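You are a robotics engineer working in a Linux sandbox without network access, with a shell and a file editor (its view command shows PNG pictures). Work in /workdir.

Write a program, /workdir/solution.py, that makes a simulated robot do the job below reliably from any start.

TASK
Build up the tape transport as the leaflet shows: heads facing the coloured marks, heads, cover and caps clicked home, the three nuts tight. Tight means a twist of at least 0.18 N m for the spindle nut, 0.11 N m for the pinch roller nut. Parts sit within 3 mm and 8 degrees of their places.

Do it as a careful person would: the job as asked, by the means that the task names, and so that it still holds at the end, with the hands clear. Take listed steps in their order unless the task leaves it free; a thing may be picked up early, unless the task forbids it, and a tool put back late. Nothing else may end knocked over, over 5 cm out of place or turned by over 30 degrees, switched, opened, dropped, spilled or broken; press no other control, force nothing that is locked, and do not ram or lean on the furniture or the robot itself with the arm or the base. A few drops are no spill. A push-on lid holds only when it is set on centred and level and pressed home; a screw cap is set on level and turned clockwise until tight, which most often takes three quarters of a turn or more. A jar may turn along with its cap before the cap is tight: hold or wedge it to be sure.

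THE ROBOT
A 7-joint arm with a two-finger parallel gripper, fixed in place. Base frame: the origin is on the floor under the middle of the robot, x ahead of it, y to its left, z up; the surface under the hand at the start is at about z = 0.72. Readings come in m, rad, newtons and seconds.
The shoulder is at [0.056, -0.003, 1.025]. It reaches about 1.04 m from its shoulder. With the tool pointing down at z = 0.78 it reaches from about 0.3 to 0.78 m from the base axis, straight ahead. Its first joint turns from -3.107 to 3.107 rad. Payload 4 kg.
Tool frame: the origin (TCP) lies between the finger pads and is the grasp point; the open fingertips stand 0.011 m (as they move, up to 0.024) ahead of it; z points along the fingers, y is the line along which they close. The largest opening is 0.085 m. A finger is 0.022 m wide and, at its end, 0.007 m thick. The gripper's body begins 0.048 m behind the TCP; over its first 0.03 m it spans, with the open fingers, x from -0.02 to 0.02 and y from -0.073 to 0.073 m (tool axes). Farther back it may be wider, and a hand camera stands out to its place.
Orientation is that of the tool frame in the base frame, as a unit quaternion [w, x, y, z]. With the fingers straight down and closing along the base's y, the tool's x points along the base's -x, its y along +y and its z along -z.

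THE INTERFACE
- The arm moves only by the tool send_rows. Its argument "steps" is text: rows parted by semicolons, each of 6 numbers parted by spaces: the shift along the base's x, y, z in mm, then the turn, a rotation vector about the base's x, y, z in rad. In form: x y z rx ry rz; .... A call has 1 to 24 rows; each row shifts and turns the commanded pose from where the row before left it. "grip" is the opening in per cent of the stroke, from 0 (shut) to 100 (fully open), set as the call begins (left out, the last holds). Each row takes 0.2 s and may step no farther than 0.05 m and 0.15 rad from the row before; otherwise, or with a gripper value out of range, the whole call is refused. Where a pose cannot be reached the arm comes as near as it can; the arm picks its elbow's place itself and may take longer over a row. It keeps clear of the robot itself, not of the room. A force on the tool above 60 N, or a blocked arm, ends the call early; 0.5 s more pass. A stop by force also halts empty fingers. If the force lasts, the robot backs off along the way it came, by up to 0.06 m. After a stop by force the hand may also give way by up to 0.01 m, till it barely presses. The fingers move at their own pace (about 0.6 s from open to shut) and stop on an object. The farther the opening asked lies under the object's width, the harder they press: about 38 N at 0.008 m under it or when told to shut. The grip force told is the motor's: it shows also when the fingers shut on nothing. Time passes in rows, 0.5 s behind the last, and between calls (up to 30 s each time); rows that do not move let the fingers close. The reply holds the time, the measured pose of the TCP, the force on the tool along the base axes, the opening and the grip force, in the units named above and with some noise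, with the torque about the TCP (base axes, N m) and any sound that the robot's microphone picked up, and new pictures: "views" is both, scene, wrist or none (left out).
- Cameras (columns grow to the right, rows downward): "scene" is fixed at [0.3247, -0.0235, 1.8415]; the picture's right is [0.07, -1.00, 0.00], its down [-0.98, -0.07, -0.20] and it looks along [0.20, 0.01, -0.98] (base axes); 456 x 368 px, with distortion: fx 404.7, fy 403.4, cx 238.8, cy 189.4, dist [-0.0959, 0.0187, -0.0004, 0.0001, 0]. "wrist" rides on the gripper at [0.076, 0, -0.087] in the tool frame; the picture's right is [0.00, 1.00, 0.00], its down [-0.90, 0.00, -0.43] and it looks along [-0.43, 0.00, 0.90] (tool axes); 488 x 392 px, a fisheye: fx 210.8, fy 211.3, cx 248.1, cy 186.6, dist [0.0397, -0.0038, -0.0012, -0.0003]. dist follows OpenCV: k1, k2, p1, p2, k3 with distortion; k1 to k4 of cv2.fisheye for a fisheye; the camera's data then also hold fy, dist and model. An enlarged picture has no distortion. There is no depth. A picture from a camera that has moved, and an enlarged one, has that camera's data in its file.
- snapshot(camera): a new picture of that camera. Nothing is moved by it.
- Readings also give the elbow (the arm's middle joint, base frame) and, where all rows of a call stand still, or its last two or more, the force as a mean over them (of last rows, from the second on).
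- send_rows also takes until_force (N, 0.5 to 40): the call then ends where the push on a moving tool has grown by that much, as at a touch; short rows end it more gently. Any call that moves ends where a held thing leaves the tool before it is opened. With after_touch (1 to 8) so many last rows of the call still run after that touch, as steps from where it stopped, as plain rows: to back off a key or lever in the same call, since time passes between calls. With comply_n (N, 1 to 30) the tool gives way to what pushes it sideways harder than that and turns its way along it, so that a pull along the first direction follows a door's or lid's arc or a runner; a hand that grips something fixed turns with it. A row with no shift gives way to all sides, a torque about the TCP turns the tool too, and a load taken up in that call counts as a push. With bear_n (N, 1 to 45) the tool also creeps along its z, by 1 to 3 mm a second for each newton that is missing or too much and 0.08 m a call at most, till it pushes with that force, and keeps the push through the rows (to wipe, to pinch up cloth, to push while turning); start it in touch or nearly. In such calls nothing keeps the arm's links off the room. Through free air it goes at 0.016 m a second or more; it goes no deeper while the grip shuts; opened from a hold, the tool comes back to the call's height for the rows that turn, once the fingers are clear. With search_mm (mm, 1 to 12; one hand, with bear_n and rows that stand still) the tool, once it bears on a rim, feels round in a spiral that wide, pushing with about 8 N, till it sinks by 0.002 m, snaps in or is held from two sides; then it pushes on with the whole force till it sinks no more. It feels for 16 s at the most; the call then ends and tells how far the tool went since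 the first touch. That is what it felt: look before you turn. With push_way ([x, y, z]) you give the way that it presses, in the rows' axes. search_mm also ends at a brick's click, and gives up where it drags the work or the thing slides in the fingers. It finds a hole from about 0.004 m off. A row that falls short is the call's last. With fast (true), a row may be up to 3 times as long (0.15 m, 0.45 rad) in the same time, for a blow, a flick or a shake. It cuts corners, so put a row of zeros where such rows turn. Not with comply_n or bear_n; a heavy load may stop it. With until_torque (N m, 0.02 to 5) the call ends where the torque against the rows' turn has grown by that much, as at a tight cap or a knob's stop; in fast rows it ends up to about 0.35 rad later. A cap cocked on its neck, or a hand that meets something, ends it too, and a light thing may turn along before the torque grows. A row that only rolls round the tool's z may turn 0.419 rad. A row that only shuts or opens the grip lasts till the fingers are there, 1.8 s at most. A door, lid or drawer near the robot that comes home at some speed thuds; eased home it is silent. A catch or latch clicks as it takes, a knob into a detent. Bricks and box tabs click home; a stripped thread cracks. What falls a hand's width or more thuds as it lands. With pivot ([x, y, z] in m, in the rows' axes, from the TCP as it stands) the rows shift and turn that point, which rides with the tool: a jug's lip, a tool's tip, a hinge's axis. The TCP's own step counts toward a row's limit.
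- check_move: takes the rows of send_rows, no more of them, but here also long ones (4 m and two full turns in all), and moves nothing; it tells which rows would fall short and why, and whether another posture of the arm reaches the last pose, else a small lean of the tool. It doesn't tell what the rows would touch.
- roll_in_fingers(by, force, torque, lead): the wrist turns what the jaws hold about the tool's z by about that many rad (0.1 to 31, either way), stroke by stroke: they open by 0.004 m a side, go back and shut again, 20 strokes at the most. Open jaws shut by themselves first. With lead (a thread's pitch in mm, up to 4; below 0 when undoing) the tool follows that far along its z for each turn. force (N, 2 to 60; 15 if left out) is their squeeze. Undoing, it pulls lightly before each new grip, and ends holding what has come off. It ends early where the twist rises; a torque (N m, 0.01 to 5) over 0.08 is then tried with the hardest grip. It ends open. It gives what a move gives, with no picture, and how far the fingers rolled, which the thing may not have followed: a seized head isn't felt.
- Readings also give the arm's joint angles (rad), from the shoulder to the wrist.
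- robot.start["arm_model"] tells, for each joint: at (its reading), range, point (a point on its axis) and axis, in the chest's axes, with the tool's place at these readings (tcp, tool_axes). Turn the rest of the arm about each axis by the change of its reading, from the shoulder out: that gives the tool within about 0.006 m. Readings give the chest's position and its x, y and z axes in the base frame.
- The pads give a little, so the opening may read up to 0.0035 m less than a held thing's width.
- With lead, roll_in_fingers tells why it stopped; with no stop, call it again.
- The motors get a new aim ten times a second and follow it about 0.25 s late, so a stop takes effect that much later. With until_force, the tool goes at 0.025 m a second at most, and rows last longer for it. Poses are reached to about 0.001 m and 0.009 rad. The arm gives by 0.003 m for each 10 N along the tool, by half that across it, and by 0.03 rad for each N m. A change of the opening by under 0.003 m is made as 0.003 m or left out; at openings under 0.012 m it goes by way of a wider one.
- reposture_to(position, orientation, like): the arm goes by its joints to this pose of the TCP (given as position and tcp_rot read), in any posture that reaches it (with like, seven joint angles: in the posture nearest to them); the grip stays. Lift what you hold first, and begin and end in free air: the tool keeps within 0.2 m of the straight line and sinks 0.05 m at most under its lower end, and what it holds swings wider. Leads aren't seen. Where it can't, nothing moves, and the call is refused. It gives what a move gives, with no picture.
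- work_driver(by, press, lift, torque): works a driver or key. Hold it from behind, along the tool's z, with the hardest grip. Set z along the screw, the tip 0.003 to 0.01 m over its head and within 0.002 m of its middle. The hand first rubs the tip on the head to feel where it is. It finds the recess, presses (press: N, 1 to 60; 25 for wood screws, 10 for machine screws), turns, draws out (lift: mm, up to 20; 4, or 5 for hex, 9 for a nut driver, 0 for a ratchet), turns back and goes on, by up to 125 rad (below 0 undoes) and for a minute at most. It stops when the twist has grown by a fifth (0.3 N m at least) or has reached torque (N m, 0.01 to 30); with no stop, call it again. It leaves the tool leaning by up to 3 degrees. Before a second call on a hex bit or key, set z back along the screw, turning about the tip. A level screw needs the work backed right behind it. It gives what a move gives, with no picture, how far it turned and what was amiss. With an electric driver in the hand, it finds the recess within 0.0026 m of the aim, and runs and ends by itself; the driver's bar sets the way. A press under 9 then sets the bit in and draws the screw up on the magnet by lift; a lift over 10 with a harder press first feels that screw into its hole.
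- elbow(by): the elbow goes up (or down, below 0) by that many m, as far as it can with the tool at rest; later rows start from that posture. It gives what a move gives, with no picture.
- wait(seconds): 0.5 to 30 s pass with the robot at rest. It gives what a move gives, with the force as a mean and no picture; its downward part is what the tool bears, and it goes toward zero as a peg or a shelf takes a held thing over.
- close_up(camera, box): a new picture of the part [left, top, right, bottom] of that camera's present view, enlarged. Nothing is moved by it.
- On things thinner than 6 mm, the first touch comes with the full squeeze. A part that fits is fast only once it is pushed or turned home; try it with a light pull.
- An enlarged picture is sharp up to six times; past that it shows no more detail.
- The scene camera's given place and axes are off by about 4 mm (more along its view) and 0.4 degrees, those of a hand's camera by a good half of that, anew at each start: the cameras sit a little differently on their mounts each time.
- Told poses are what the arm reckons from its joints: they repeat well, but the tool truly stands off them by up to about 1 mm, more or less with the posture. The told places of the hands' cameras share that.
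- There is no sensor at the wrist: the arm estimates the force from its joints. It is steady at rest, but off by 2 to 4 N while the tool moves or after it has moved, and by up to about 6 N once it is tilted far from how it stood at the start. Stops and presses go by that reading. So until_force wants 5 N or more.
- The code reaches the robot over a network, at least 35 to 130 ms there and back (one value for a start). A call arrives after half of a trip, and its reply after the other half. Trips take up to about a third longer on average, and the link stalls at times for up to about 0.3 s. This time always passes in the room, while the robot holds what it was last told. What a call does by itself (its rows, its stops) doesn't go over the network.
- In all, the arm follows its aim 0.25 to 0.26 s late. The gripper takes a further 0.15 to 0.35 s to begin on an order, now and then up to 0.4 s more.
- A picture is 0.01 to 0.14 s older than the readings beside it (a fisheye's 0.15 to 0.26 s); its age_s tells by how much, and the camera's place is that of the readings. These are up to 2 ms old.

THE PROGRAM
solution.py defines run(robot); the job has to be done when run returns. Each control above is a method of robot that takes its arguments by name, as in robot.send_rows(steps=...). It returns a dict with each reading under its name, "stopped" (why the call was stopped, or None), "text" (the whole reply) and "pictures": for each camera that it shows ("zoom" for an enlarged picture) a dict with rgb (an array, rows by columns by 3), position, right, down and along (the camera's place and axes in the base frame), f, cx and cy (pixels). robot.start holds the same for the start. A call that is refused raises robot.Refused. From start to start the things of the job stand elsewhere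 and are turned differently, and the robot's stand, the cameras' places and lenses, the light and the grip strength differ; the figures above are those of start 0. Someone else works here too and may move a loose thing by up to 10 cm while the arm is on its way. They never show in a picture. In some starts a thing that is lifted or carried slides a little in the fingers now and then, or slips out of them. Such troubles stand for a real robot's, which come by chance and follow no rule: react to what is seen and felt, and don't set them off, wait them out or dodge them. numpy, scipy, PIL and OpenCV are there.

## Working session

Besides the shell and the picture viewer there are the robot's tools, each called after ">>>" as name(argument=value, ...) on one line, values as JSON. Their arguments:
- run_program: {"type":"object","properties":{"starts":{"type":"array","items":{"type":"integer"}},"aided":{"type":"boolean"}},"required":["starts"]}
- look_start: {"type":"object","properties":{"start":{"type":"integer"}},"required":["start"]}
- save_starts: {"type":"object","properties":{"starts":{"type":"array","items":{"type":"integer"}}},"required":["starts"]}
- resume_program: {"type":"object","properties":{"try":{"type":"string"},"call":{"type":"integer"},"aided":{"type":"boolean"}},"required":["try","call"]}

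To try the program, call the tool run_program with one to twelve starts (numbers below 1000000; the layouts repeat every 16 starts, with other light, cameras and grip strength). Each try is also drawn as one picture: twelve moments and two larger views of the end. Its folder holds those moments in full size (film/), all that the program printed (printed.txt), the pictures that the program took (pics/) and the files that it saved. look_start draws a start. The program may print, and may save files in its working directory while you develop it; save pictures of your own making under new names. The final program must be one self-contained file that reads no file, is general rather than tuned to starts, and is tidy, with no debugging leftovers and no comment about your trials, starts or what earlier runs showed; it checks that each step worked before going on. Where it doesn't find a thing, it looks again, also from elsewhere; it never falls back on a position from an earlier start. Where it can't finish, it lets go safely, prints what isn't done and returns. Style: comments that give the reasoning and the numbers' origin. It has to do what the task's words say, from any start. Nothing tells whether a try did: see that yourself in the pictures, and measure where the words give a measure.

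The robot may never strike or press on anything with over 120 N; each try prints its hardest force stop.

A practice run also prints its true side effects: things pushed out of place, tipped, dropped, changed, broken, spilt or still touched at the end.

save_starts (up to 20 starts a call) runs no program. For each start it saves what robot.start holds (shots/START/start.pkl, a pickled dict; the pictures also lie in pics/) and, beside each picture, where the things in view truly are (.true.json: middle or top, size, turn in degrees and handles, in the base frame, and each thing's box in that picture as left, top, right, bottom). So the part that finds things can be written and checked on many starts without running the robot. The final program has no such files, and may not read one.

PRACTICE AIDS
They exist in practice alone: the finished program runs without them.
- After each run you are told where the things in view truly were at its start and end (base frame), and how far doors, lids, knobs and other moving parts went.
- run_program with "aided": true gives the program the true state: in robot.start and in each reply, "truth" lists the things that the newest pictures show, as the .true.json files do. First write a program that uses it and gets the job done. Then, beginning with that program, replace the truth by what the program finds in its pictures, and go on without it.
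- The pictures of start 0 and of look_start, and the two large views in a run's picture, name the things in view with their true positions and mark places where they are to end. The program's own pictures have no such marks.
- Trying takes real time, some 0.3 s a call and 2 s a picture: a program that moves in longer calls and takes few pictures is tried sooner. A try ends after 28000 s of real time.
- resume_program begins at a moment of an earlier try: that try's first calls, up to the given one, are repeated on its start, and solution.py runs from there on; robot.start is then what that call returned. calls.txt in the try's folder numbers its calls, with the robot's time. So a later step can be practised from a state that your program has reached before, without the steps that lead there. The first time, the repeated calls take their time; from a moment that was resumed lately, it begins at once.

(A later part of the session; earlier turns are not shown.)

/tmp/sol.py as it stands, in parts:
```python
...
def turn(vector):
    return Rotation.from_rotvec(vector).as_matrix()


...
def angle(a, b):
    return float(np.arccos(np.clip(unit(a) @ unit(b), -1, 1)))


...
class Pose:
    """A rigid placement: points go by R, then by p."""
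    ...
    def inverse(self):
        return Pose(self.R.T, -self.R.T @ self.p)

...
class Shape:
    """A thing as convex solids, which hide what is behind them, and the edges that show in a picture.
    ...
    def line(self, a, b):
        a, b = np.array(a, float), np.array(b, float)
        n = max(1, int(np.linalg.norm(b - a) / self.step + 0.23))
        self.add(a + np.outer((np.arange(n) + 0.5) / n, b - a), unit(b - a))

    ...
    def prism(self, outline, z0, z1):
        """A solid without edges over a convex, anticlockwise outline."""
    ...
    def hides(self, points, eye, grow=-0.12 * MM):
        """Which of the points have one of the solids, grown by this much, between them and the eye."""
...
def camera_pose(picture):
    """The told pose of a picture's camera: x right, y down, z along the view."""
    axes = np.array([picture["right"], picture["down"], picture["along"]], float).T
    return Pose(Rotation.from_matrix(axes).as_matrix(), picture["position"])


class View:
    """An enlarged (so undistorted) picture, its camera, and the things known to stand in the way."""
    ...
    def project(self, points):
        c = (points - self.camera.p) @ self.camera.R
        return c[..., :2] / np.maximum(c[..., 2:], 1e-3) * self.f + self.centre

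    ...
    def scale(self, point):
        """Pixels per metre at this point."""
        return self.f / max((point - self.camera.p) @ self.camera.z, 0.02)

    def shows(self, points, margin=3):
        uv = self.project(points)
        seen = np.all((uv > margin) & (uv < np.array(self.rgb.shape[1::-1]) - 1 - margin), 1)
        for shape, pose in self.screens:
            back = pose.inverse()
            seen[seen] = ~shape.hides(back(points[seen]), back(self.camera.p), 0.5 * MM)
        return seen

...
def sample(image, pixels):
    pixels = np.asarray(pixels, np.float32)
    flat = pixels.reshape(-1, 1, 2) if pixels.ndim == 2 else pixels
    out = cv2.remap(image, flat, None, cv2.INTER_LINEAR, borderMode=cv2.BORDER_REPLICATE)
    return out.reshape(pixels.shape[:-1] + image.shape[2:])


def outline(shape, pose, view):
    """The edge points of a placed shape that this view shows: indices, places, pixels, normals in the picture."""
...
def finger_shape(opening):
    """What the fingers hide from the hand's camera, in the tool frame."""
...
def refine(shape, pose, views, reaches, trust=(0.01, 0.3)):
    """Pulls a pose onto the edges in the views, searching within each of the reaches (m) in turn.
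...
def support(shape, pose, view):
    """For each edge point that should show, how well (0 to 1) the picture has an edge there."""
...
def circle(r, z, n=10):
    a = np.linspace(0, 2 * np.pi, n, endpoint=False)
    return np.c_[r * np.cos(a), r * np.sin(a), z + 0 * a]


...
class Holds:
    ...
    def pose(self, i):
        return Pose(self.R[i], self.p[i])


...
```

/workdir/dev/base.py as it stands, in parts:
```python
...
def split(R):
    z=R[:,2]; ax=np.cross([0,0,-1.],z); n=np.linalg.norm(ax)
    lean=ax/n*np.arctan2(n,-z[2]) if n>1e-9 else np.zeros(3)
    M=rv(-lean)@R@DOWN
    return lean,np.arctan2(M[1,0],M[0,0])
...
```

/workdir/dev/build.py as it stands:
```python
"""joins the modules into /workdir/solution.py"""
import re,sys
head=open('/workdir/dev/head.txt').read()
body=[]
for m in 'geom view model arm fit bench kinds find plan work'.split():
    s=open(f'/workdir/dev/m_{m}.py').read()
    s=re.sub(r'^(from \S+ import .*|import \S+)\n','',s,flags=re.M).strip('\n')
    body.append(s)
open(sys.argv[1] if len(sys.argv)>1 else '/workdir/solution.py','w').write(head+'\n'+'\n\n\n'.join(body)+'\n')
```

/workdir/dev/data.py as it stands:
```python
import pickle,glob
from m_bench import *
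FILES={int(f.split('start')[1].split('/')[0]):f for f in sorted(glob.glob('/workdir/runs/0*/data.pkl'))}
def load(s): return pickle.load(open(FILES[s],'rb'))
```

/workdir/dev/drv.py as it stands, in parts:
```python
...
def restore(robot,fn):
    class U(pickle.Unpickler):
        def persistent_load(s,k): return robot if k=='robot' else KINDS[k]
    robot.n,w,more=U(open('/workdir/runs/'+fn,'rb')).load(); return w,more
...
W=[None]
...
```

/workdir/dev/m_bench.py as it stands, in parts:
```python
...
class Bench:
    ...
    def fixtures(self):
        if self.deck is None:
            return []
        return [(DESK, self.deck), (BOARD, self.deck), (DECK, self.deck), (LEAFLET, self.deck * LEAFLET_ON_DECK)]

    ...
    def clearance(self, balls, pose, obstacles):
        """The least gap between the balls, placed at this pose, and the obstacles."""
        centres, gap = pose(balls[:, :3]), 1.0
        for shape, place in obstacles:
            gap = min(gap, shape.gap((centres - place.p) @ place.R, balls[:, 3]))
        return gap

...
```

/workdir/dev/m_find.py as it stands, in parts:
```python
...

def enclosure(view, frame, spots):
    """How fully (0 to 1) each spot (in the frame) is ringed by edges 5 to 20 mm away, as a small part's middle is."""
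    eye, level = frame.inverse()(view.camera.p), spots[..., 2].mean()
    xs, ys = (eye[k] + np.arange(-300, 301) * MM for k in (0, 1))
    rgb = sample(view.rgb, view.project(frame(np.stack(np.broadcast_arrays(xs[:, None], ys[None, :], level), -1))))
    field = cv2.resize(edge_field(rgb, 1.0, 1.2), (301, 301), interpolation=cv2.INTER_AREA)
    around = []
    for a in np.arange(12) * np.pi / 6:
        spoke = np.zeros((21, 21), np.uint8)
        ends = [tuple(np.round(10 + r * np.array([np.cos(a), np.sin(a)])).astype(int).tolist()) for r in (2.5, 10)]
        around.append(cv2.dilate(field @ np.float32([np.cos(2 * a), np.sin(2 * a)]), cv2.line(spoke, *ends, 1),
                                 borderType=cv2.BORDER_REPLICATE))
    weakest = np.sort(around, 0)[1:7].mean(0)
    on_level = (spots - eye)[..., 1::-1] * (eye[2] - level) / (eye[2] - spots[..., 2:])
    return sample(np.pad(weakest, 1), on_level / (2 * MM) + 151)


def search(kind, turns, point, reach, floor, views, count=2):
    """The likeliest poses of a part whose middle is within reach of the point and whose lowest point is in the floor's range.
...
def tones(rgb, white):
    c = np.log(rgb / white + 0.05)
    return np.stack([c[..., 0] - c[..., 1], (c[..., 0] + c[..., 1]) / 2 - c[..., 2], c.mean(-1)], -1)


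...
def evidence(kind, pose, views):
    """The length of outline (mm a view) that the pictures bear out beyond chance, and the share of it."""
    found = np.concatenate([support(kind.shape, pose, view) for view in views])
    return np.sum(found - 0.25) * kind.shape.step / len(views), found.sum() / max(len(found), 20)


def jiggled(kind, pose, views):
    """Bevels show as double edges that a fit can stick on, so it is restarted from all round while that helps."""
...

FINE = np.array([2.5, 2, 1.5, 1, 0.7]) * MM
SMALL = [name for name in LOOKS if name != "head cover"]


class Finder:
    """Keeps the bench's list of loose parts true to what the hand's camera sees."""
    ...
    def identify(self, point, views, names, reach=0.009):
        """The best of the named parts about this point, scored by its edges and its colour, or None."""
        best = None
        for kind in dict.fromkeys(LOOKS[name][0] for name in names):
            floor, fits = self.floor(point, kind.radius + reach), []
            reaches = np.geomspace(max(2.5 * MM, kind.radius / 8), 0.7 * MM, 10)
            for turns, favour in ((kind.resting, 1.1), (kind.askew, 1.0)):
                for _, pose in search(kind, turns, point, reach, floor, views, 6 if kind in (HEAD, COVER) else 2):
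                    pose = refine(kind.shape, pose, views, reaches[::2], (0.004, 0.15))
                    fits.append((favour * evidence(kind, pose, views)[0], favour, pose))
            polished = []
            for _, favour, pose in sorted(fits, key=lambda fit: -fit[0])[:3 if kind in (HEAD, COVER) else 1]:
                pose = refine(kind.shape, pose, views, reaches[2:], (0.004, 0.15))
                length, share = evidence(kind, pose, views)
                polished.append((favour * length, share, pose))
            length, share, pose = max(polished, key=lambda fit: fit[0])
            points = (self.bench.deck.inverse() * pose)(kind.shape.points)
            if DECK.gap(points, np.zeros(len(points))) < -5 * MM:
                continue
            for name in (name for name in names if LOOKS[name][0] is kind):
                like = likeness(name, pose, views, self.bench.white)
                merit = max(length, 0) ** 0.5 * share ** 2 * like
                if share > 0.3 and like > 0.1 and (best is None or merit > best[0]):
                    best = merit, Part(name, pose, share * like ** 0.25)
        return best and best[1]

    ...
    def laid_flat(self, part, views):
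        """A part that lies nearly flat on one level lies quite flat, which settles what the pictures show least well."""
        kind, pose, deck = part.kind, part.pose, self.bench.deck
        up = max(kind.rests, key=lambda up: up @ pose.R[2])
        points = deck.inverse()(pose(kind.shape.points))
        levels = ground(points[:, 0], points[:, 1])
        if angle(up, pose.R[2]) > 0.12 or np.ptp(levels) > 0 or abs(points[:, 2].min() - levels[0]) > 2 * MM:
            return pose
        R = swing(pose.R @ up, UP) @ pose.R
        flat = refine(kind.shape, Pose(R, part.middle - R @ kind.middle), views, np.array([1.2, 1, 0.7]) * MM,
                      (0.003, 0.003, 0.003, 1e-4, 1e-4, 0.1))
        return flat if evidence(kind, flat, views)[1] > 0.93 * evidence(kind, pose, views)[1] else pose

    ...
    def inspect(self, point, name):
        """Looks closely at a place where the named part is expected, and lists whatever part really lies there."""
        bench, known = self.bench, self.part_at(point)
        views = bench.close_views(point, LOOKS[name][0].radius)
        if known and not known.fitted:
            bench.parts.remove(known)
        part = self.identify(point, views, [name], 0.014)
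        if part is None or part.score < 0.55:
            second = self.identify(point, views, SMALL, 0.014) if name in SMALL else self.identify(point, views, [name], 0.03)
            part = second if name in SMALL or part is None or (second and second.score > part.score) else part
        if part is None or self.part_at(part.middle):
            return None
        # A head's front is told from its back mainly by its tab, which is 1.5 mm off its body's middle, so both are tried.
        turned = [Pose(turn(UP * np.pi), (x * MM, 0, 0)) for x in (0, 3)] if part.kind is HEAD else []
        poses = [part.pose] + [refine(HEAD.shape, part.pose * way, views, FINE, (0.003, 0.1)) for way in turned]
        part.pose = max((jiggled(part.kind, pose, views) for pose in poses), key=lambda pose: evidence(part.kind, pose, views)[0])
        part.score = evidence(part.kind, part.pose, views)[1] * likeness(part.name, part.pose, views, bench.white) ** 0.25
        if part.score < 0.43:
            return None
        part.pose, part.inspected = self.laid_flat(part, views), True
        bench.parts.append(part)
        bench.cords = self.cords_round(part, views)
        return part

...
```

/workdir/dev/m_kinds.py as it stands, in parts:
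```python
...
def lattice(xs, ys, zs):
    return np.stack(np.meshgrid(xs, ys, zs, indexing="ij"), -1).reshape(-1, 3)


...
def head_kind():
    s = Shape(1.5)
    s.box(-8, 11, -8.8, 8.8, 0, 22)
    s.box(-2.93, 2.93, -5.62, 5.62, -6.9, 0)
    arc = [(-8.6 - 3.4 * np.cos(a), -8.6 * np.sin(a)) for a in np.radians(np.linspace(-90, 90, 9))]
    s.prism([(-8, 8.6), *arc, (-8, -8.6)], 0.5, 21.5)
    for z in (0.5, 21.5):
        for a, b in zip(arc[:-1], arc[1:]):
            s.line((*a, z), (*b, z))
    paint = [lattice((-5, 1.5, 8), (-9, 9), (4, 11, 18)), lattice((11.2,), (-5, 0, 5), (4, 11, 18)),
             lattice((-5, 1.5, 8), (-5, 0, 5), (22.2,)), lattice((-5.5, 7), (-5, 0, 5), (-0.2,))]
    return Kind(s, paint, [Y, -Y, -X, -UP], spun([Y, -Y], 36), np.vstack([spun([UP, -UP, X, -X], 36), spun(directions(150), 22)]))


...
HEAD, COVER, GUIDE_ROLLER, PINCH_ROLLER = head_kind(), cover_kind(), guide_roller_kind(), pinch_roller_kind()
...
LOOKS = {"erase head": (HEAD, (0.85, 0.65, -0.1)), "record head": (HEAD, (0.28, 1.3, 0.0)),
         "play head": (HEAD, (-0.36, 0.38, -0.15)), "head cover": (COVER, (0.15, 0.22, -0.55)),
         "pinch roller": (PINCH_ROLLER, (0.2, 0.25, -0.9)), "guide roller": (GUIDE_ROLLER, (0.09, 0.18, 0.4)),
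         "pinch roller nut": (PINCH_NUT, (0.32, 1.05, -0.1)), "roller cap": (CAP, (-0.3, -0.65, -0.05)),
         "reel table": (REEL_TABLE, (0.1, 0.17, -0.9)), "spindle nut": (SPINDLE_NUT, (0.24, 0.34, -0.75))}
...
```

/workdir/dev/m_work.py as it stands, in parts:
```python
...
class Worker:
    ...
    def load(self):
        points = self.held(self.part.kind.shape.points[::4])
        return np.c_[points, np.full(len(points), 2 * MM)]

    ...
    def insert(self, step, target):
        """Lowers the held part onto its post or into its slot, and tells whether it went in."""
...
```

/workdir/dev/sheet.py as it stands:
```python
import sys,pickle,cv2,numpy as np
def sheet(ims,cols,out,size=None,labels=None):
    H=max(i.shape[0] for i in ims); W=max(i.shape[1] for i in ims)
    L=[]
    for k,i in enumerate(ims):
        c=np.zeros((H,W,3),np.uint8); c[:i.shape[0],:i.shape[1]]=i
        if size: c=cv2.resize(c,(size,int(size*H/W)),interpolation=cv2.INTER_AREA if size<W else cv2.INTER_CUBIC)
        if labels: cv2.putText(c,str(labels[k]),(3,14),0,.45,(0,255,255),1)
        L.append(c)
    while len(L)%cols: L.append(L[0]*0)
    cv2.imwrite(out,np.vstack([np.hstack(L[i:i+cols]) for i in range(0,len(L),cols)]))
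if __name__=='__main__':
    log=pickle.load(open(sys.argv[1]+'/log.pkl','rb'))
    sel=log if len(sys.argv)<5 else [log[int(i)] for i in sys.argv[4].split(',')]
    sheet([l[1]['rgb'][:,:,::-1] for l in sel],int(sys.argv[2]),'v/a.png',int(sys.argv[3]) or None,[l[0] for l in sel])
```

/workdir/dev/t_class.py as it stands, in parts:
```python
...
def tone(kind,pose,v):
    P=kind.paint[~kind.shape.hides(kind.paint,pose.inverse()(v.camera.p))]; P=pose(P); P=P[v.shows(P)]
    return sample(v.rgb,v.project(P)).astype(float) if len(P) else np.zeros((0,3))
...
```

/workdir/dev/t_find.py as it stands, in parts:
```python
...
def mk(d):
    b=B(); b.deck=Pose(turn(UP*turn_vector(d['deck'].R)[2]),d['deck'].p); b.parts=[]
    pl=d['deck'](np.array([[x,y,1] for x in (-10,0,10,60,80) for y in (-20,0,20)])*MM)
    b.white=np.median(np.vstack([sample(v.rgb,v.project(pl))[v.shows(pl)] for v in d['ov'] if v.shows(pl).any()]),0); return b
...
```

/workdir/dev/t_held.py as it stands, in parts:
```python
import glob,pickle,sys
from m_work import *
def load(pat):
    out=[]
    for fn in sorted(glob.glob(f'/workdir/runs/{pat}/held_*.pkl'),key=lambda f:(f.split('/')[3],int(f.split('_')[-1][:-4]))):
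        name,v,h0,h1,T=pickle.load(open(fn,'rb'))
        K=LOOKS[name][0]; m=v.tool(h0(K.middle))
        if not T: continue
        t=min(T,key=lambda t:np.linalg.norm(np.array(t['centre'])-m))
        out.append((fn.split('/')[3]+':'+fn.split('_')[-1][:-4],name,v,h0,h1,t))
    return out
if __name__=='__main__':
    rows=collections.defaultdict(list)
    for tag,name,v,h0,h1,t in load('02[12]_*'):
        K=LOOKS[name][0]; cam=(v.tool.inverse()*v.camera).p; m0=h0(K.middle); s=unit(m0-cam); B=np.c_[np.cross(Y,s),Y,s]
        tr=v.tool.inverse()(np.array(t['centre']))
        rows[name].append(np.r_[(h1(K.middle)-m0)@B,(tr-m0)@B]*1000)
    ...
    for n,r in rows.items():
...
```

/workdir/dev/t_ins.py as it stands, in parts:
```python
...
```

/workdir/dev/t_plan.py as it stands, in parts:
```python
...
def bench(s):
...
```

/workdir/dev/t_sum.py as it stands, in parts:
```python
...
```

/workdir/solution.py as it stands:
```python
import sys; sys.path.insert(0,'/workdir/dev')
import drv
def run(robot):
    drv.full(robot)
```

```bash
cd /workdir/dev; python build.py /workdir/fallback_solution.py; python t_sum.py '023_*'; python t_ins.py '023_*' | sed -E 's/; \([^)]*\)//g'; grep -h "^#" ../runs/023_start8/log.txt | sed -n 3,22p | cut -c1-210
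```

```text
023_start10  pF F pF pFP F F p^F F F F F pF F F[OK]
023_start12  pF F pp^pF pF F F F F F F F pF F F[OK]
023_start14  F pF pF F^ F F F^ F F F F F F F[OK]
023_start15  pF pF pF [NOWAY]pF F F F F F F F F F F[OK]
023_start4  pF F pF F F F F F F F pF pF F F[OK]
023_start6  ppF pF pF F F F F F F F F F F F[OK]
023_start8  p^[WIDTH][NOWAY]ppF pF pF FP F F F pF F F F[MOVED]F F F F[OK]
023_start9  pF pF pp^pppF F F F F F F F F F F F[OK]
head : t6 15>3 23>-0!(0.5,0.1); t5 15>5 20S>3 23>-1!(-0.1,-1.2); t6 15>3 23>-1!(0.1,0.2); t5 15>-1!(-0.6,0.0); t3 15>-2!(0.6,0.8); t6 15>-0!(-0.6,-0.5); t5 15>-0!(-0.8,0.6); t5 15>0!(-0.6,1.1); t6 15>-0!(-0.4,0.5); t6 15>3 23>-0!(1.1,-0.2); t4 15>-0!(1.2,-0.3); t6 15>6 20S>-1!(0.4,0.6); t6 15>3 23>-1!(-0.4,0.5); t7 15>6 20S>-0!(0.3,-1.7); t5 15>2 23>-1!(-0.7,0.8); t7 15>1!(-0.0,-0.3); t7 15>4 23>0!(-0.7,0.2); t5 15>-0!(-0.5,0.2); t3 15>-1!(0.9,-0.2); t4 15>-1!(1.0,0.1); t6 15>2 23>-1!(1.1,0.9); t8 15>7 20S>1!(-1.1,1.5); t5 15>1!(-0.5,0.8); t6 15>0!(-0.5,0.3)
cover : (0.1,0.5,0)PT; t2 15>2 23>0!(0.2,0.2); t14 15>13 20S>-4!(-0.9,-0.3); t2 15>0!(0.3,0.6); t2 15>0 23>-1!(-0.9,-0.7); t2 15>1 23>-0!(-0.2,-0.0)PT; t1 15>0 23>-1!(-0.2,0.9)
pinch roller : (0.2,0.2,0); t23 10S>-1(0.3,-1.4); t15 10S>-0(-0.9,-1.1); t14 10S>-1(-1.1,-1.2); t24 10S>-1(-2.1,-1.2)
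guide roller : (0.3,0.7,0); t23 10S>1(-1.6,-1.0)
pinch roller nut : (0.4,0.5,7); t8 10S>6(-0.6,-2.3)
roller cap : t2 15>0!(0.0,0.8); t2 15>0!(0.4,0.5); t2 15>0!(0.6,-1.4); t1 15>0!(0.4,-0.9); t8 15S>1!(-0.5,-0.9); t8 15S>1!(-0.6,-0.2); t2 15>0!(0.5,0.6); t1 15>0!(0.8,0.6); ! 15>0(0.0,-1.1); t1 15>0!(0.2,-1.5); t1 15>0!(0.1,-0.3); t2 15>1!(-0.4,-0.3); t2 15>0!(1.0,1.3); t1 15>-1!(1.3,1.0); t7 15S>0!(-1.8,-0.6); t8 15S>0!(-2.0,-0.1)
reel table : (0.3,0.5,-1); t24 10S>0(-1.2,-0.7); t22 10S>-2(-1.0,-1.4); t24 10S>-1(-1.6,-0.2); t15 10S>1(-1.8,0.2)
spindle nut : (0.5,1.2,7); t10 10S>8(-1.2,-0.8)
# ===== erase head [70.6, -201.8, -32.8] up [-0.04 -1.   -0.01] 0.62 true-est [0.1, 0.7, 1.5] yaw -162.0 tilt 90 z [0.732, 0.75]
# plan w29 sp24 final=False cost 15.7 lean 7/90 [4.9, -21.5, 7.5]
# sighted erase head 0.83 [-1.0, 0.2, 0.7] true-est [0.1, 0.7, 1.5] yaw -162.0 tilt 90 z [0.732, 0.75]
# PRINT what the fingers shut on hasn't the width of the erase head; trying again
# SETBACK None | 
# RECOVERED None
# ===== erase head [70.5, -205.0, -33.2] up [ 1.    0.06 -0.05] 0.54 true-est [-1.8, 1.0, 1.9] yaw -164.0 tilt 90 z [0.732, 0.75]
# PRINT no way to get hold of the erase head; trying again
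# SETBACK None | 
# RECOVERED None
# ===== erase head [68.0, -204.1, -31.0] up [-0. -1. -0.] 0.63 true-est [0.8, -0.0, -0.3] yaw -164.0 tilt 90 z [0.732, 0.75]
# plan w29 sp12 final=False cost 10.2 lean 10/90 [-0.8, -22.0, 7.5]
# sighted erase head 0.82 [-0.1, -0.3, 0.0] true-est [0.8, -0.0, -0.3] yaw -164.0 tilt 90 z [0.732, 0.75]
# held 0.8 tool [1.2, -0.6, 0.3] [-0.02  0.04 -0.01] world [1.3, 0.6, -0.1] true-est [0.2, 0.6, -1.2] yaw 59.0 tilt 90 z [0.811, 0.829]
# local [-0.2, 0.3, 0.1]
# ===== erase head [17.2, -2.0, 9.3] up [ 0.16 -0.99 -0.  ] 0.57 true-est [0.2, 0.8, -0.6] yaw -131.0 tilt 90 z [0.772, 0.79]
# plan w23 sp12 final=False cost 7.9 lean 9/90 [-0.5, -23.2, 11.0]
# sighted erase head 0.55 [-0.0, 0.1, -0.0] true-est [0.2, 0.8, -0.6] yaw -131.0 tilt 90 z [0.772, 0.79]
# held 0.73 tool [1.0, -1.1, 1.1] [ 0.1  -0.01 -0.02] world [1.3, -0.7, -1.1] true-est [0.5, 0.3, 0.9] yaw -166.0 tilt 90 z [0.81, 0.831]
# local [0.0, 0.3, -0.2]
```

```bash
cd /workdir/dev; grep -hE "^# (=====|plan)" ../runs/023_start9/log.txt | sed -n 9,20p | cut -c1-170; echo; grep -hE "^# (=====|plan)" ../runs/023_start12/log.txt | sed -n 7,14p | cut -c1-170; echo;  grep -hE "^# (=====|plan)" ../runs/023_start15/log.txt | sed -n 13,17p | cut -c1-170; echo; cat ../runs/023_*/log.txt | grep -E "^# ===== .* head " | awk '{for(i=1;i<=NF;i++) if($i=="true-est") print $(i-1)}' | sort -n | tr '\n' ' '
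```

```text
# ===== play head [161.8, -142.4, -31.9] up [ 0. -1.  0.] 0.56 true-est [-1.4, -0.1, 0.8] yaw -50.0 tilt 90 z [0.732, 0.75]
# plan w23 sp12 final=False cost 7.6 lean 0/90 [-0.5, -23.2, 11.0]
# ===== play head [18.1, -1.2, 12.1] up [-1.    0.06  0.06] 0.44 true-est [-0.0, -0.7, -3.2] yaw -132.0 tilt 90 z [0.772, 0.79]
# plan w29 sp24 final=False cost 58.0 lean 24/90 [-18.3, -14.0, 7.5]
# ===== play head [17.8, -2.8, 11.2] up [ 1.   -0.09 -0.02] 0.62 true-est [-0.7, -0.1, -0.3] yaw 91.0 tilt 90 z [0.771, 0.796]
# plan w29 sp12 final=False cost 12.7 lean 60/90 [11.9, -18.5, 7.5]
# ===== play head [19.4, -0.5, 8.3] up [-0.06 -1.   -0.02] 0.54 true-est [-0.3, -0.3, 0.6] yaw -133.0 tilt 90 z [0.772, 0.79]
# plan w23 sp12 final=False cost 7.7 lean 4/90 [-0.5, -23.2, 11.0]
# ===== play head [19.0, 1.1, 7.7] up [-0.06 -1.   -0.02] 0.59 true-est [-0.9, 0.0, 1.2] yaw -132.0 tilt 90 z [0.772, 0.79]
# plan w23 sp12 final=False cost 7.7 lean 4/90 [-0.5, -23.2, 11.0]
# ===== play head [18.7, 1.7, 8.6] up [-0. -1. -0.] 0.56 true-est [-0.6, 0.4, 0.3] yaw -132.0 tilt 90 z [0.772, 0.79]
# plan w23 sp12 final=True cost 5.3 lean 60/30 [-0.5, -14.2, 29.6]

# ===== play head [222.0, -270.0, -41.2] up [-1. -0. -0.] 0.7 true-est [0.3, -1.1, -0.6] yaw -2.0 tilt 90 z [0.72, 0.743]
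# plan w29 sp12 final=False cost 49.3 lean 5/90 [-22.7, 2.0, 7.5]
# ===== play head [18.0, 0.8, 11.2] up [-1.  0.  0.] 0.59 true-est [0.0, -1.2, -1.0] yaw 15.0 tilt 90 z [0.772, 0.795]
# plan w29 sp24 final=False cost 57.5 lean 20/90 [-15.9, -16.1, 7.5]
# ===== play head [17.3, -0.8, 9.1] up [-0. -1. -0.] 0.59 true-est [-0.3, -0.5, -0.9] yaw -140.0 tilt 90 z [0.772, 0.79]
# plan w23 sp12 final=False cost 7.4 lean 0/90 [-0.5, -23.2, 11.0]
# ===== play head [17.2, -0.0, 8.7] up [-0. -1.  0.] 0.57 true-est [-0.1, -0.3, -0.5] yaw -132.0 tilt 90 z [0.772, 0.79]
# plan w23 sp12 final=True cost 5.3 lean 60/30 [-0.5, -14.2, 29.6]

# ===== head cover [276.0, 197.9, -42.3] up [ 0.9   0.35 -0.26] 0.65 true-est [-58.9, 96.1, 12.2] yaw 8.0 tilt 9 z [0.72, 0.766]
# ===== head cover [215.5, 293.9, -28.4] up [0.11 0.13 0.99] 0.61 true-est [1.5, -0.1, -1.7] yaw 8.0 tilt 9 z [0.72, 0.766]
# plan w38 sp12 final=False cost 4.4 lean 33/40 [0.0, 11.5, 37.2]
# ===== head cover [18.1, 0.0, 14.8] up [ 0. -0.  1.] 0.7 true-est [1.5, -0.6, -1.9] yaw 120.0 tilt 0 z [0.772, 0.801]
# plan w38 sp12 final=True cost 0.5 lean 0/0 [0.0, 0.0, 41.4]

0.44 0.49 0.49 0.52 0.52 0.54 0.54 0.55 0.55 0.56 0.56 0.56 0.56 0.56 0.56 0.56 0.57 0.57 0.57 0.57 0.58 0.58 0.59 0.59 0.59 0.59 0.59 0.59 0.59 0.59 0.6 0.6 0.6 0.6 0.61 0.61 0.62 0.62 0.62 0.62 0.62 0.63 0.63 0.63 0.63 0.64 0.64 0.65 0.65 0.67 0.68 0.7 0.71 0.72 
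```

```bash
cd /workdir/dev; cat > /tmp/t.py <<'EOF'
import sys; sys.path.insert(0,'/workdir/dev')
from t_find import *
from measure import draw
from sheet import sheet
out=[]
for s,name in ((10,'erase head'),(8,'play head'),(7,'erase head')):
  d=load(s); b=mk(d); f=Finder(b)
  for tr,cv in d['close']:
    if tr['name']==name:
        b.parts=[]; b.close_views=lambda p,r:cv
        p=f.inspect(np.array(tr['centre']),name)
        for v in cv:
            c=v.project(p.middle); k=3.0; r=int(.022*v.scale(p.middle)); x0,y0=(c-r).astype(int)
            im=cv2.resize(v.rgb[y0:y0+2*r,x0:x0+2*r,::-1],(400,400),interpolation=cv2.INTER_CUBIC); k=200/r
            for u in outline(HEAD.shape,p.pose,v)[2]: cv2.circle(im,tuple(np.round((u+.5-[x0,y0])*k-.5).astype(int)),1,(255,0,0),-1)
            out.append(im)
sheet(out,3,'/workdir/v/a.png',400)
EOF
python /tmp/t.py
```

```text
(no output)
```

View /workdir/v/a.png

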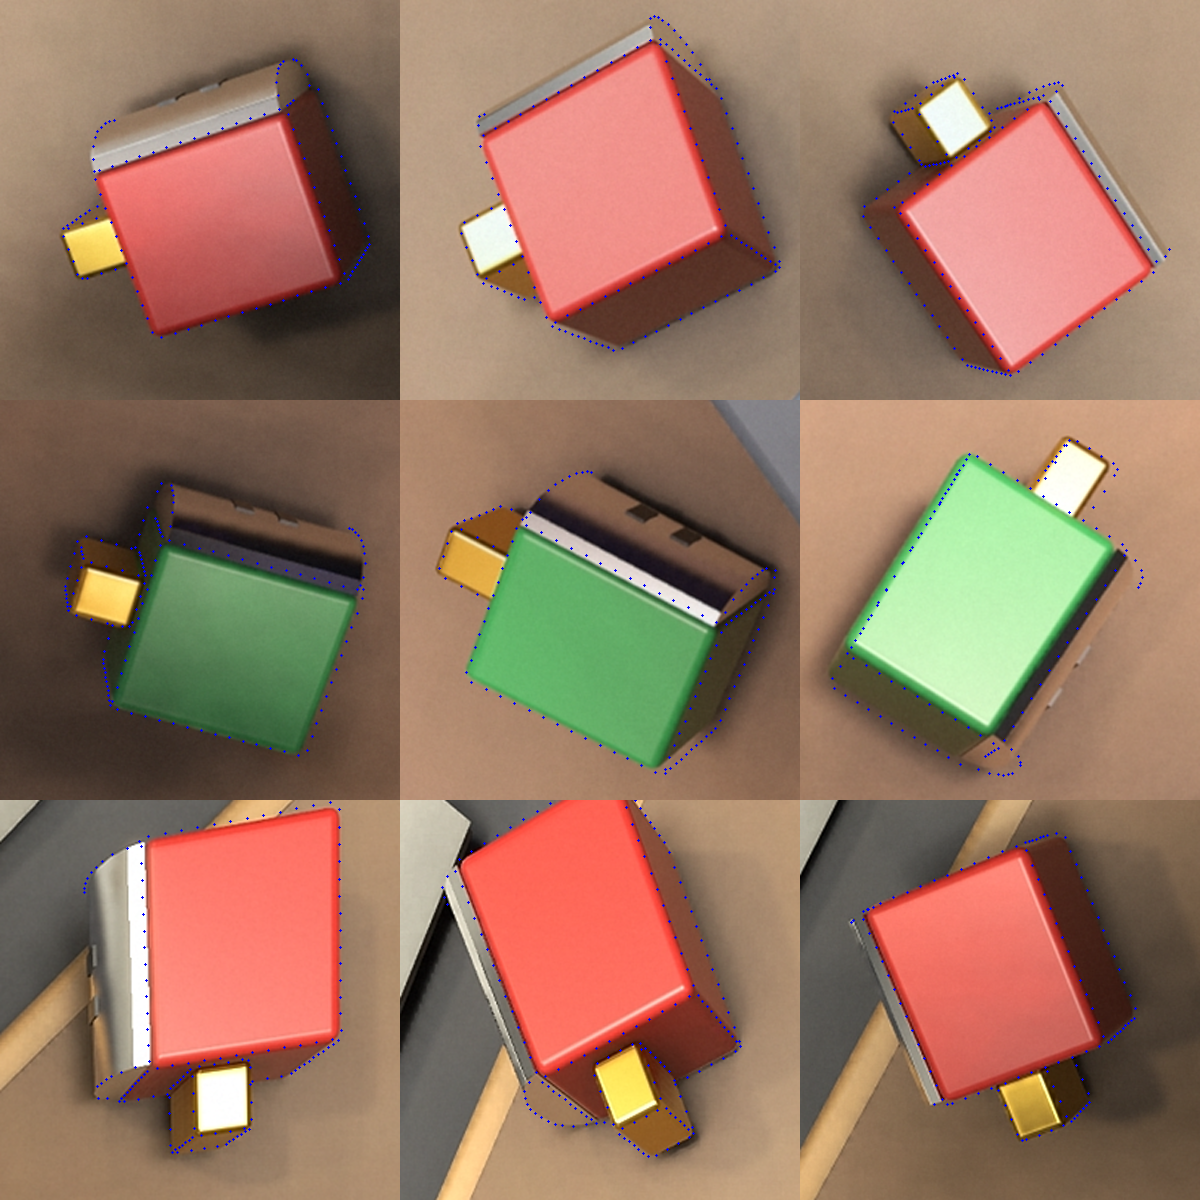

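```bash
cd /workdir/dev; cat > t_headmodel.py <<'EOF'
from t_find import *
import os,pickle
def shape(q):
    x0,x1,hw,z0,z1,tx,ty,tz,bx,bw,ap,f0,f1=q
    s = Shape(1.5)
    s.box(x0,x1,-hw,hw,z0,z1); s.box(-tx,tx,-ty,ty,-tz,z0)
    ys=np.linspace(bw,-bw,7); arc=[(bx-(ap)*(1-(y/bw)**2),y) for y in ys]
    s.prism([(x0,bw),*arc,(x0,-bw)],f0,f1)
    for z in (f0,f1):
        for a,b in zip(arc[:-1],arc[1:]): s.line((*a,z),(*b,z))
    for a in (arc[0],arc[-1]): s.line((*a,f0),(*a,f1))
    return s
if __name__=='__main__':
    if not os.path.exists('/tmp/heads.pkl'):
        S=[]
        for s in FILES:
            d=load(s); b=mk(d); f=Finder(b)
            for tr,cv in d['close']:
                if tr['name'] in SLOTS:
                    b.parts=[]; b.close_views=lambda p,r:cv
                    p=f.inspect(np.array(tr['centre']),tr['name'])
                    if p:
                        for v in cv: v.tensors={}
                        S.append((s,tr,p.pose,cv,b.white,b.deck))
        pickle.dump(S,open('/tmp/heads.pkl','wb'))
    S=pickle.load(open('/tmp/heads.pkl','rb')); poses=[x[2] for x in S]
    q=np.array([-8,11,8.8,0,22,2.93,5.62,6.9,-9.7,8.5,2.3,.5,21.5])
    def score(q):
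        sh=shape(q); f=[np.concatenate([support(sh,p,v) for v in x[3]]) for p,x in zip(poses,S)]
        return np.mean([a.mean() for a in f])
    print('old',np.mean([evidence(HEAD,p,x[3])[1] for p,x in zip(poses,S)]))
    for it in range(4):
        sh=shape(q); poses=[refine(sh,p,x[3],FINE[1:],(.003,.1)) for p,x in zip(poses,S)]
        best=score(q); print(it,round(best,3),q.round(2).tolist(),flush=True)
        for k in range(len(q)):
            for st in (.3,-.3,.12,-.12):
                while True:
                    t=q.copy(); t[k]+=st; s=score(t)
                    if s>best: best,q=s,t
                    else: break
    print(best,q.round(2).tolist())
EOF
timeout 570 python t_headmodel.py
```

```text
old 0.6507245018736879
0 0.652 [-8.0, 11.0, 8.8, 0.0, 22.0, 2.93, 5.62, 6.9, -9.7, 8.5, 2.3, 0.5, 21.5]
1 0.713 [-7.88, 10.82, 8.8, 0.18, 21.82, 2.63, 5.74, 6.78, -9.52, 8.38, 2.42, 0.38, 21.5]
2 0.717 [-7.88, 10.82, 8.8, 0.3, 21.7, 2.63, 5.74, 6.78, -9.52, 8.38, 2.42, 0.38, 21.5]
3 0.717 [-7.88, 10.82, 8.8, 0.3, 21.7, 2.63, 5.74, 6.78, -9.52, 8.38, 2.42, 0.38, 21.5]
0.7169155924515818 [-7.88, 10.82, 8.8, 0.3, 21.7, 2.63, 5.74, 6.78, -9.52, 8.38, 2.42, 0.38, 21.5]
```

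```bash
cd /workdir/dev; python - <<'EOF'
def rep(a,b):
    global s
    assert s.count(a)>=1,a
    s=s.replace(a,b)
s=open('m_kinds.py').read()
i=s.index('    s.box(-8, 11, -8.8'); j=s.index('    paint = [lattice((-5, 1.5, 8), (-9, 9)')
s=s[:i]+'''    s.box(-7.9, 10.8, -8.8, 8.8, 0.3, 21.7)
    s.box(-2.65, 2.65, -5.75, 5.75, -6.8, 0.3)
    arc = [(-11.9 + 2.4 * t * t, -8.4 * t) for t in np.linspace(-1, 1, 7)]
    s.prism([(-7.9, 8.4), *arc, (-7.9, -8.4)], 0.4, 21.5)
    for z in (0.4, 21.5):
        for a, b in zip(arc[:-1], arc[1:]):
            s.line((*a, z), (*b, z))
    for end in (arc[0], arc[-1]):
        s.line((*end, 0.4), (*end, 21.5))
'''+s[j:]
open('m_kinds.py','w').write(s)
s=open('m_find.py').read()
rep('''        # A head's front is told from its back mainly by its tab, which is 1.5 mm off its body's middle, so both are tried.
        turned = [Pose(turn(UP * np.pi), (x * MM, 0, 0)) for x in (0, 3)] if part.kind is HEAD else []
        poses = [part.pose] + [refine(HEAD.shape, part.pose * way, views, FINE, (0.003, 0.1)) for way in turned]
        part.pose = max((jiggled(part.kind, pose, views) for pose in poses), key=lambda pose: evidence(part.kind, pose, views)[0])
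''','''        part.pose = best_pose(part.kind, [part.pose] + ([known.pose] if known and known.name == part.name else []), views)
''')
rep('''FINE = np.array([2.5, 2, 1.5, 1, 0.7]) * MM
SMALL''','''def best_pose(kind, poses, views):
    """The best fit from these first guesses. A head's body is nearly square, so its quarter turns are tried as well."""
    if kind is HEAD:
        turns = [turn(UP * quarter * np.pi / 2) for quarter in (1, 2, 3)]
        poses = poses + [poses[0] * Pose(R, (X - R @ X) * x * MM) for R in turns for x in (0, 1.5)]
    poses = [refine(kind.shape, pose, views, FINE, (0.003, 0.1)) for pose in poses]
    poses = sorted(poses, key=lambda pose: -evidence(kind, pose, views)[0])[:3]
    return max((jiggled(kind, pose, views) for pose in poses), key=lambda pose: evidence(kind, pose, views)[0])


SMALL''')
rep('''def enclosure(''','''FINE = np.array([2.5, 2, 1.5, 1, 0.7]) * MM


def enclosure(''')
rep('''            points = (self.bench.deck.inverse() * pose)(kind.shape.points)
            if DECK.gap(points, np.zeros(len(points))) < -5 * MM:
''','''            # The deck's markings and the leaflet's pictures can pass for parts, but only for ones sunk into them.
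            if self.bench.clearance(np.c_[kind.shape.points, 0 * kind.shape.points[:, 0]], pose, self.bench.fixtures()[2:]) < -5 * MM:
''')
rep('angle(up, pose.R[2]) > 0.12 or','angle(up, pose.R[2]) > 0.18 or')
rep('> 0.93 * evidence','> 0.87 * evidence')
open('m_find.py','w').write(s)
EOF
cat > t_runinsp.py <<'EOF'
"""re-runs inspect on the views of logged runs"""
import sys,glob,re,json,time,pickle
from drv import *
from PIL import Image
class R: n=0
def pic_(run,n):
    j=json.load(open(f'{run}/pics/{n:03d}_zoom.json')); j['rgb']=np.array(Image.open(f'{run}/pics/{n:03d}_zoom.png').convert('RGB')); return j
def cases(run):
    ups=[];ckn=None
    for l in open(run+'/log.txt'):
        if l.startswith('# CHECK'): ckn=int(l.split()[2])
        elif 'close_up' in l and not l.startswith('#'): ups.append(int(l.split()[0]))
        elif l.startswith('# ====='):
            name=l[8:].split(' [')[0]; a=re.findall(r'\[[^\]]*\]',l)
            if 'true-est' in l: yield name,np.array(eval(a[0]))*MM,np.array(eval(a[2]))*MM,float(l.split('yaw ')[1].split()[0]),float(l.split('tilt ')[1].split()[0]),ups[-3:],ckn
def setup(run,ups,ckn):
    w,_=restore(R(),run.split('runs/')[1]+f'/ck_{ckn}.pkl'); b=w.bench; V=[]
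    for n in ups:
        p=pic_(run,n); told=camera_pose(p); v=View(p,told*b.mount); v.tool=told*b.told_camera.inverse(); v.screens=[(finger_shape(.06),v.tool)]+b.fixtures()[2:]; V.append(v)
    b.parts=[p for p in b.parts if p.fitted]; b.close_views=lambda p,r:V
    return w,V
if __name__=='__main__':
  for run in sorted(glob.glob('/workdir/runs/'+sys.argv[1]))[int(sys.argv[2])::2]:
    o=[]; sc=[]; t0=time.time()
    for name,at,err,yaw,tilt,ups,ckn in cases(run):
        if not re.search(sys.argv[3],name): continue
        w,V=setup(run,ups,ckn); true=w.bench.deck(at)+err
        p=w.finder.inspect(true+np.random.randn(3)*.002,name)
        if not p: o.append(f'NONE {name} {ups[0]}'); continue
        sc.append(p.score); e=np.linalg.norm(p.middle-true)*1000; tl=np.degrees(angle(p.pose.z,UP)); up=p.pose.R[2]
        flat=min(angle(u,up) for u in p.kind.rests)
        if p.name!=name or e>2.8 or min(abs(tl-tilt),abs(180-tl-tilt))>2 or p.score<.53 or (p.kind is HEAD and (flat>.02 or abs(up[1])<.9)): o.append(f'{name[:6]} {ups[0]} e{e:.1f} up{up.round(2)} T{tilt:.0f} s{p.score:.2f}')
    print(run[-11:],round(time.time()-t0),len(sc),np.round(np.mean(sc),2),o)
EOF
python t_runinsp.py '023_*' 0 ' head|cover' > /tmp/a0 & python t_runinsp.py '023_*' 1 ' head|cover' > /tmp/a1; wait; cat /tmp/a0 /tmp/a1 | cut -c1-300
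```

```text
Traceback (most recent call last):
  File "/workdir/dev/t_runinsp.py", line 27, in <module>
    w,V=setup(run,ups,ckn); true=w.bench.deck(at)+err
        ~~~~~^^^^^^^^^^^^^
  File "/workdir/dev/t_runinsp.py", line 19, in setup
    p=pic_(run,n); told=camera_pose(p); v=View(p,told*b.mount); v.tool=told*b.told_camera.inverse(); v.screens=[(finger_shape(.06),v.tool)]+b.fixtures()[2:]; V.append(v)
  File "/workdir/dev/t_runinsp.py", line 7, in pic_
    j=json.load(open(f'{run}/pics/{n:03d}_zoom.json')); j['rgb']=np.array(Image.open(f'{run}/pics/{n:03d}_zoom.png').convert('RGB')); return j
                ~~~~^^^^^^^^^^^^^^^^^^^^^^^^^^^^^^^^^
FileNotFoundError: [Errno 2] No such file or directory: '/workdir/runs/023_start10/pics/068_zoom.json'
Traceback (most recent call last):
  File "/workdir/dev/t_runinsp.py", line 27, in <module>
    w,V=setup(run,ups,ckn); true=w.bench.deck(at)+err
        ~~~~~^^^^^^^^^^^^^
  File "/workdir/dev/t_runinsp.py", line 19, in setup
    p=pic_(run,n); told=camera_pose(p); v=View(p,told*b.mount); v.tool=told*b.told_camera.inverse(); v.screens=[(finger_shape(.06),v.tool)]+b.fixtures()[2:]; V.append(v)
  File "/workdir/dev/t_runinsp.py", line 7, in pic_
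    j=json.load(open(f'{run}/pics/{n:03d}_zoom.json')); j['rgb']=np.array(Image.open(f'{run}/pics/{n:03d}_zoom.png').convert('RGB')); return j
                ~~~~^^^^^^^^^^^^^^^^^^^^^^^^^^^^^^^^^
FileNotFoundError: [Errno 2] No such file or directory: '/workdir/runs/023_start12/pics/067_zoom.json'
```

```bash
cd /workdir; ls runs/023_start10/pics | grep png | tr '\n' ' ' | cut -c1-500; echo; grep close_up runs/023_start10/log.txt | cut -d' ' -f1 | tr '\n' ' ' | cut -c1-300; echo; ls runs/023_start10/pics | wc -l;  grep -c close_up runs/023_start10/log.txt; df -h /workdir | tail -1; du -sh runs
```

```text
000_scene.png 000_wrist.png 004_zoom.png 006_zoom.png 009_zoom.png 012_zoom.png 016_zoom.png 019_zoom.png 023_zoom.png 025_zoom.png 028_zoom.png 030_zoom.png 032_zoom.png 035_zoom.png 037_zoom.png 040_zoom.png 042_zoom.png 044_zoom.png 047_zoom.png 049_zoom.png 051_zoom.png 054_zoom.png 056_zoom.png 059_zoom.png 061_zoom.png 063_zoom.png 066_zoom.png 073_zoom.png 074_zoom.png 081_zoom.png 083_zoom.png 085_zoom.png 088_zoom.png 098_zoom.png 099_zoom.png 109_zoom.png 111_zoom.png 114_zoom.png 116_

3 5 7 9 12 14 17 19 21 23 25 27 29 31 33 35 37 39 41 43 45 47 49 51 53 59 60 66 68 70 72 81 82 90 92 94 96 100 109 110 120 122 124 126 128 135 136 142 144 146 149 160 161 170 172 174 176 178 185 186 192 194 196 198 204 205 212 215 222 224 226 228 236 237 242 244 246 248 250 258 259 264 266 268 270 2

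360
178
/dev/vda        252G  4.3G   77G   6% /
2.8G	runs
```

```bash
cd /workdir/dev; python - <<'EOF'
s=open('t_runinsp.py').read()
s=s.replace("    ups=[];ckn=None\n","    ups=[];ckn=None; N=sorted(int(f.split('/')[-1].split('_')[0]) for f in glob.glob(run+'/pics/*_zoom.png'))\n").replace("ups.append(int(l.split()[0]))","ups.append(N[len(ups)])")
open('t_runinsp.py','w').write(s)
EOF
python t_runinsp.py '023_*' 0 ' head|cover' > /tmp/a0 & python t_runinsp.py '023_*' 1 ' head|cover' > /tmp/a1; wait; cat /tmp/a0 /tmp/a1 | cut -c1-300
```

```text
023_start10 24 7 0.67 []
023_start14 26 6 0.71 []
/023_start4 24 6 0.68 []
/023_start8 43 10 0.68 []
023_start12 37 9 0.71 ['erase  58 e1.3 up[ 0.01 -1.   -0.02] T90 s0.69', 'play h 141 e1.4 up[-1.  0.  0.] T90 s0.74', 'play h 164 e1.8 up[-1.  0. -0.] T90 s0.62']
023_start15 32 9 0.64 ['record 113 e1.4 up[-0.7  -0.71  0.  ] T90 s0.67']
/023_start6 33 8 0.67 []
/023_start9 48 11 0.65 ['erase  61 e0.9 up[ 0.02 -1.   -0.01] T90 s0.73', 'play h 203 e0.8 up[-0. -1.  0.] T90 s0.52', 'play h 228 e1.2 up[ 1.   -0.08 -0.01] T90 s0.63']
```

```bash
cd /workdir/dev; cat > /tmp/t.py <<'EOF'
import sys; sys.path.insert(0,'/workdir/dev')
from t_held import *
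from drv import restore
class R: n=0
o=[]; W={}
for tag,name,v,h0,h1,t in load('02[23]_*'):
    if name not in SLOTS or abs(h0.R[1,0])<.9: continue
    run=tag.split(':')[0]
    if run not in W: W[run]=restore(R(),run+'/'+sorted(glob.glob(f'/workdir/runs/{run}/ck_*'))[0].split('/')[-1])[0].bench.white
    pose=v.tool*h1; tone=np.array(LOOKS[name][1][:2]); r=[]
    for x in (-9.2,8.1):
        P=np.vstack([lattice(x,(-8.9,8.9),(3,7,11,15,19)),lattice(x,(-4,0,4),(0.1,21.9))])*MM
        P=pose(P[~HEAD.shape.hides(P,pose.inverse()(v.camera.p))]); P=P[v.shows(P)]
        r.append(np.median(tones(sample(v.rgb,v.project(P)),W[run])[:,:2]@tone)/(tone@tone) if len(P) else np.nan)
    fl=refine(HEAD.shape,pose*Pose(turn(UP*np.pi),(-1.1*MM,0,0)),[v],FINE,(.0005,.05)); ok=refine(HEAD.shape,pose,[v],FINE,(.0005,.05))
    o.append((name[:3],int(np.degrees(angle(h0.z,-UP))),round(r[0],1),round(r[1],1),round(evidence(HEAD,fl,[v])[0]/evidence(HEAD,ok,[v])[0],2)))
for k in (0,1): print(' '.join(f'{n}:{a:.1f}/{b:.1f}/{e}' for n,l,a,b,e in o if (l>60)==k)); print()
EOF
python /tmp/t.py
```

```text
era:0.1/0.7/0.49 rec:0.1/0.8/0.59 pla:-0.0/0.7/0.63 era:0.1/0.8/0.62 rec:0.0/0.7/0.63 pla:-0.1/0.8/0.64 era:0.1/0.6/0.55 rec:0.0/0.7/0.63 pla:-0.1/0.8/0.54 era:0.1/0.7/0.59 rec:0.0/0.6/0.62 pla:-0.0/0.7/0.53 era:0.1/0.7/0.57 rec:-0.0/0.6/0.64 pla:-0.0/0.6/0.63 era:0.1/0.9/0.52 rec:-0.0/1.0/0.4 pla:-0.0/0.7/0.55 era:0.1/0.8/0.62 rec:0.0/0.6/0.53 pla:0.0/0.7/0.6 era:0.1/0.7/0.72 rec:0.0/0.7/0.69 pla:-0.0/0.7/0.71 era:0.0/0.7/0.38 rec:0.1/0.4/0.55 pla:-0.1/0.9/0.7 era:0.1/0.8/0.65 rec:0.0/0.6/0.63 pla:-0.0/0.7/0.61 era:0.1/0.7/0.53 rec:0.0/0.6/0.5 pla:-0.1/0.7/0.47 era:0.1/0.7/0.79 rec:0.1/0.6/0.71 pla:-0.0/0.6/0.71

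era:0.0/1.5/0.37 rec:-0.0/1.1/0.42 era:0.1/1.3/0.54 rec:-0.0/0.9/0.41 pla:-0.1/1.1/0.42 era:0.0/1.5/0.5 pla:-0.1/1.1/0.49 pla:-0.1/1.6/0.63 era:-0.0/1.4/0.44 rec:-0.1/1.4/0.49 pla:-0.2/1.6/0.47 era:-0.0/1.2/0.6 pla:0.0/1.3/0.6 era:0.0/1.4/0.5 pla:-0.0/1.3/0.62 rec:-0.0/1.0/0.5 pla:-0.1/1.3/0.5 era:-0.0/1.4/0.52 pla:-0.1/1.4/0.51 era:0.0/1.3/0.43 rec:-0.0/1.1/0.48 pla:0.0/1.3/0.56 era:-0.1/1.1/0.37 rec:-0.0/1.2/0.59 pla:0.0/1.3/0.52 era:0.1/1.5/0.4 rec:0.1/1.0/0.54 pla:-0.0/1.2/0.57 pla:-0.1/1.5/0.5 pla:-0.1/1.5/0.45
```

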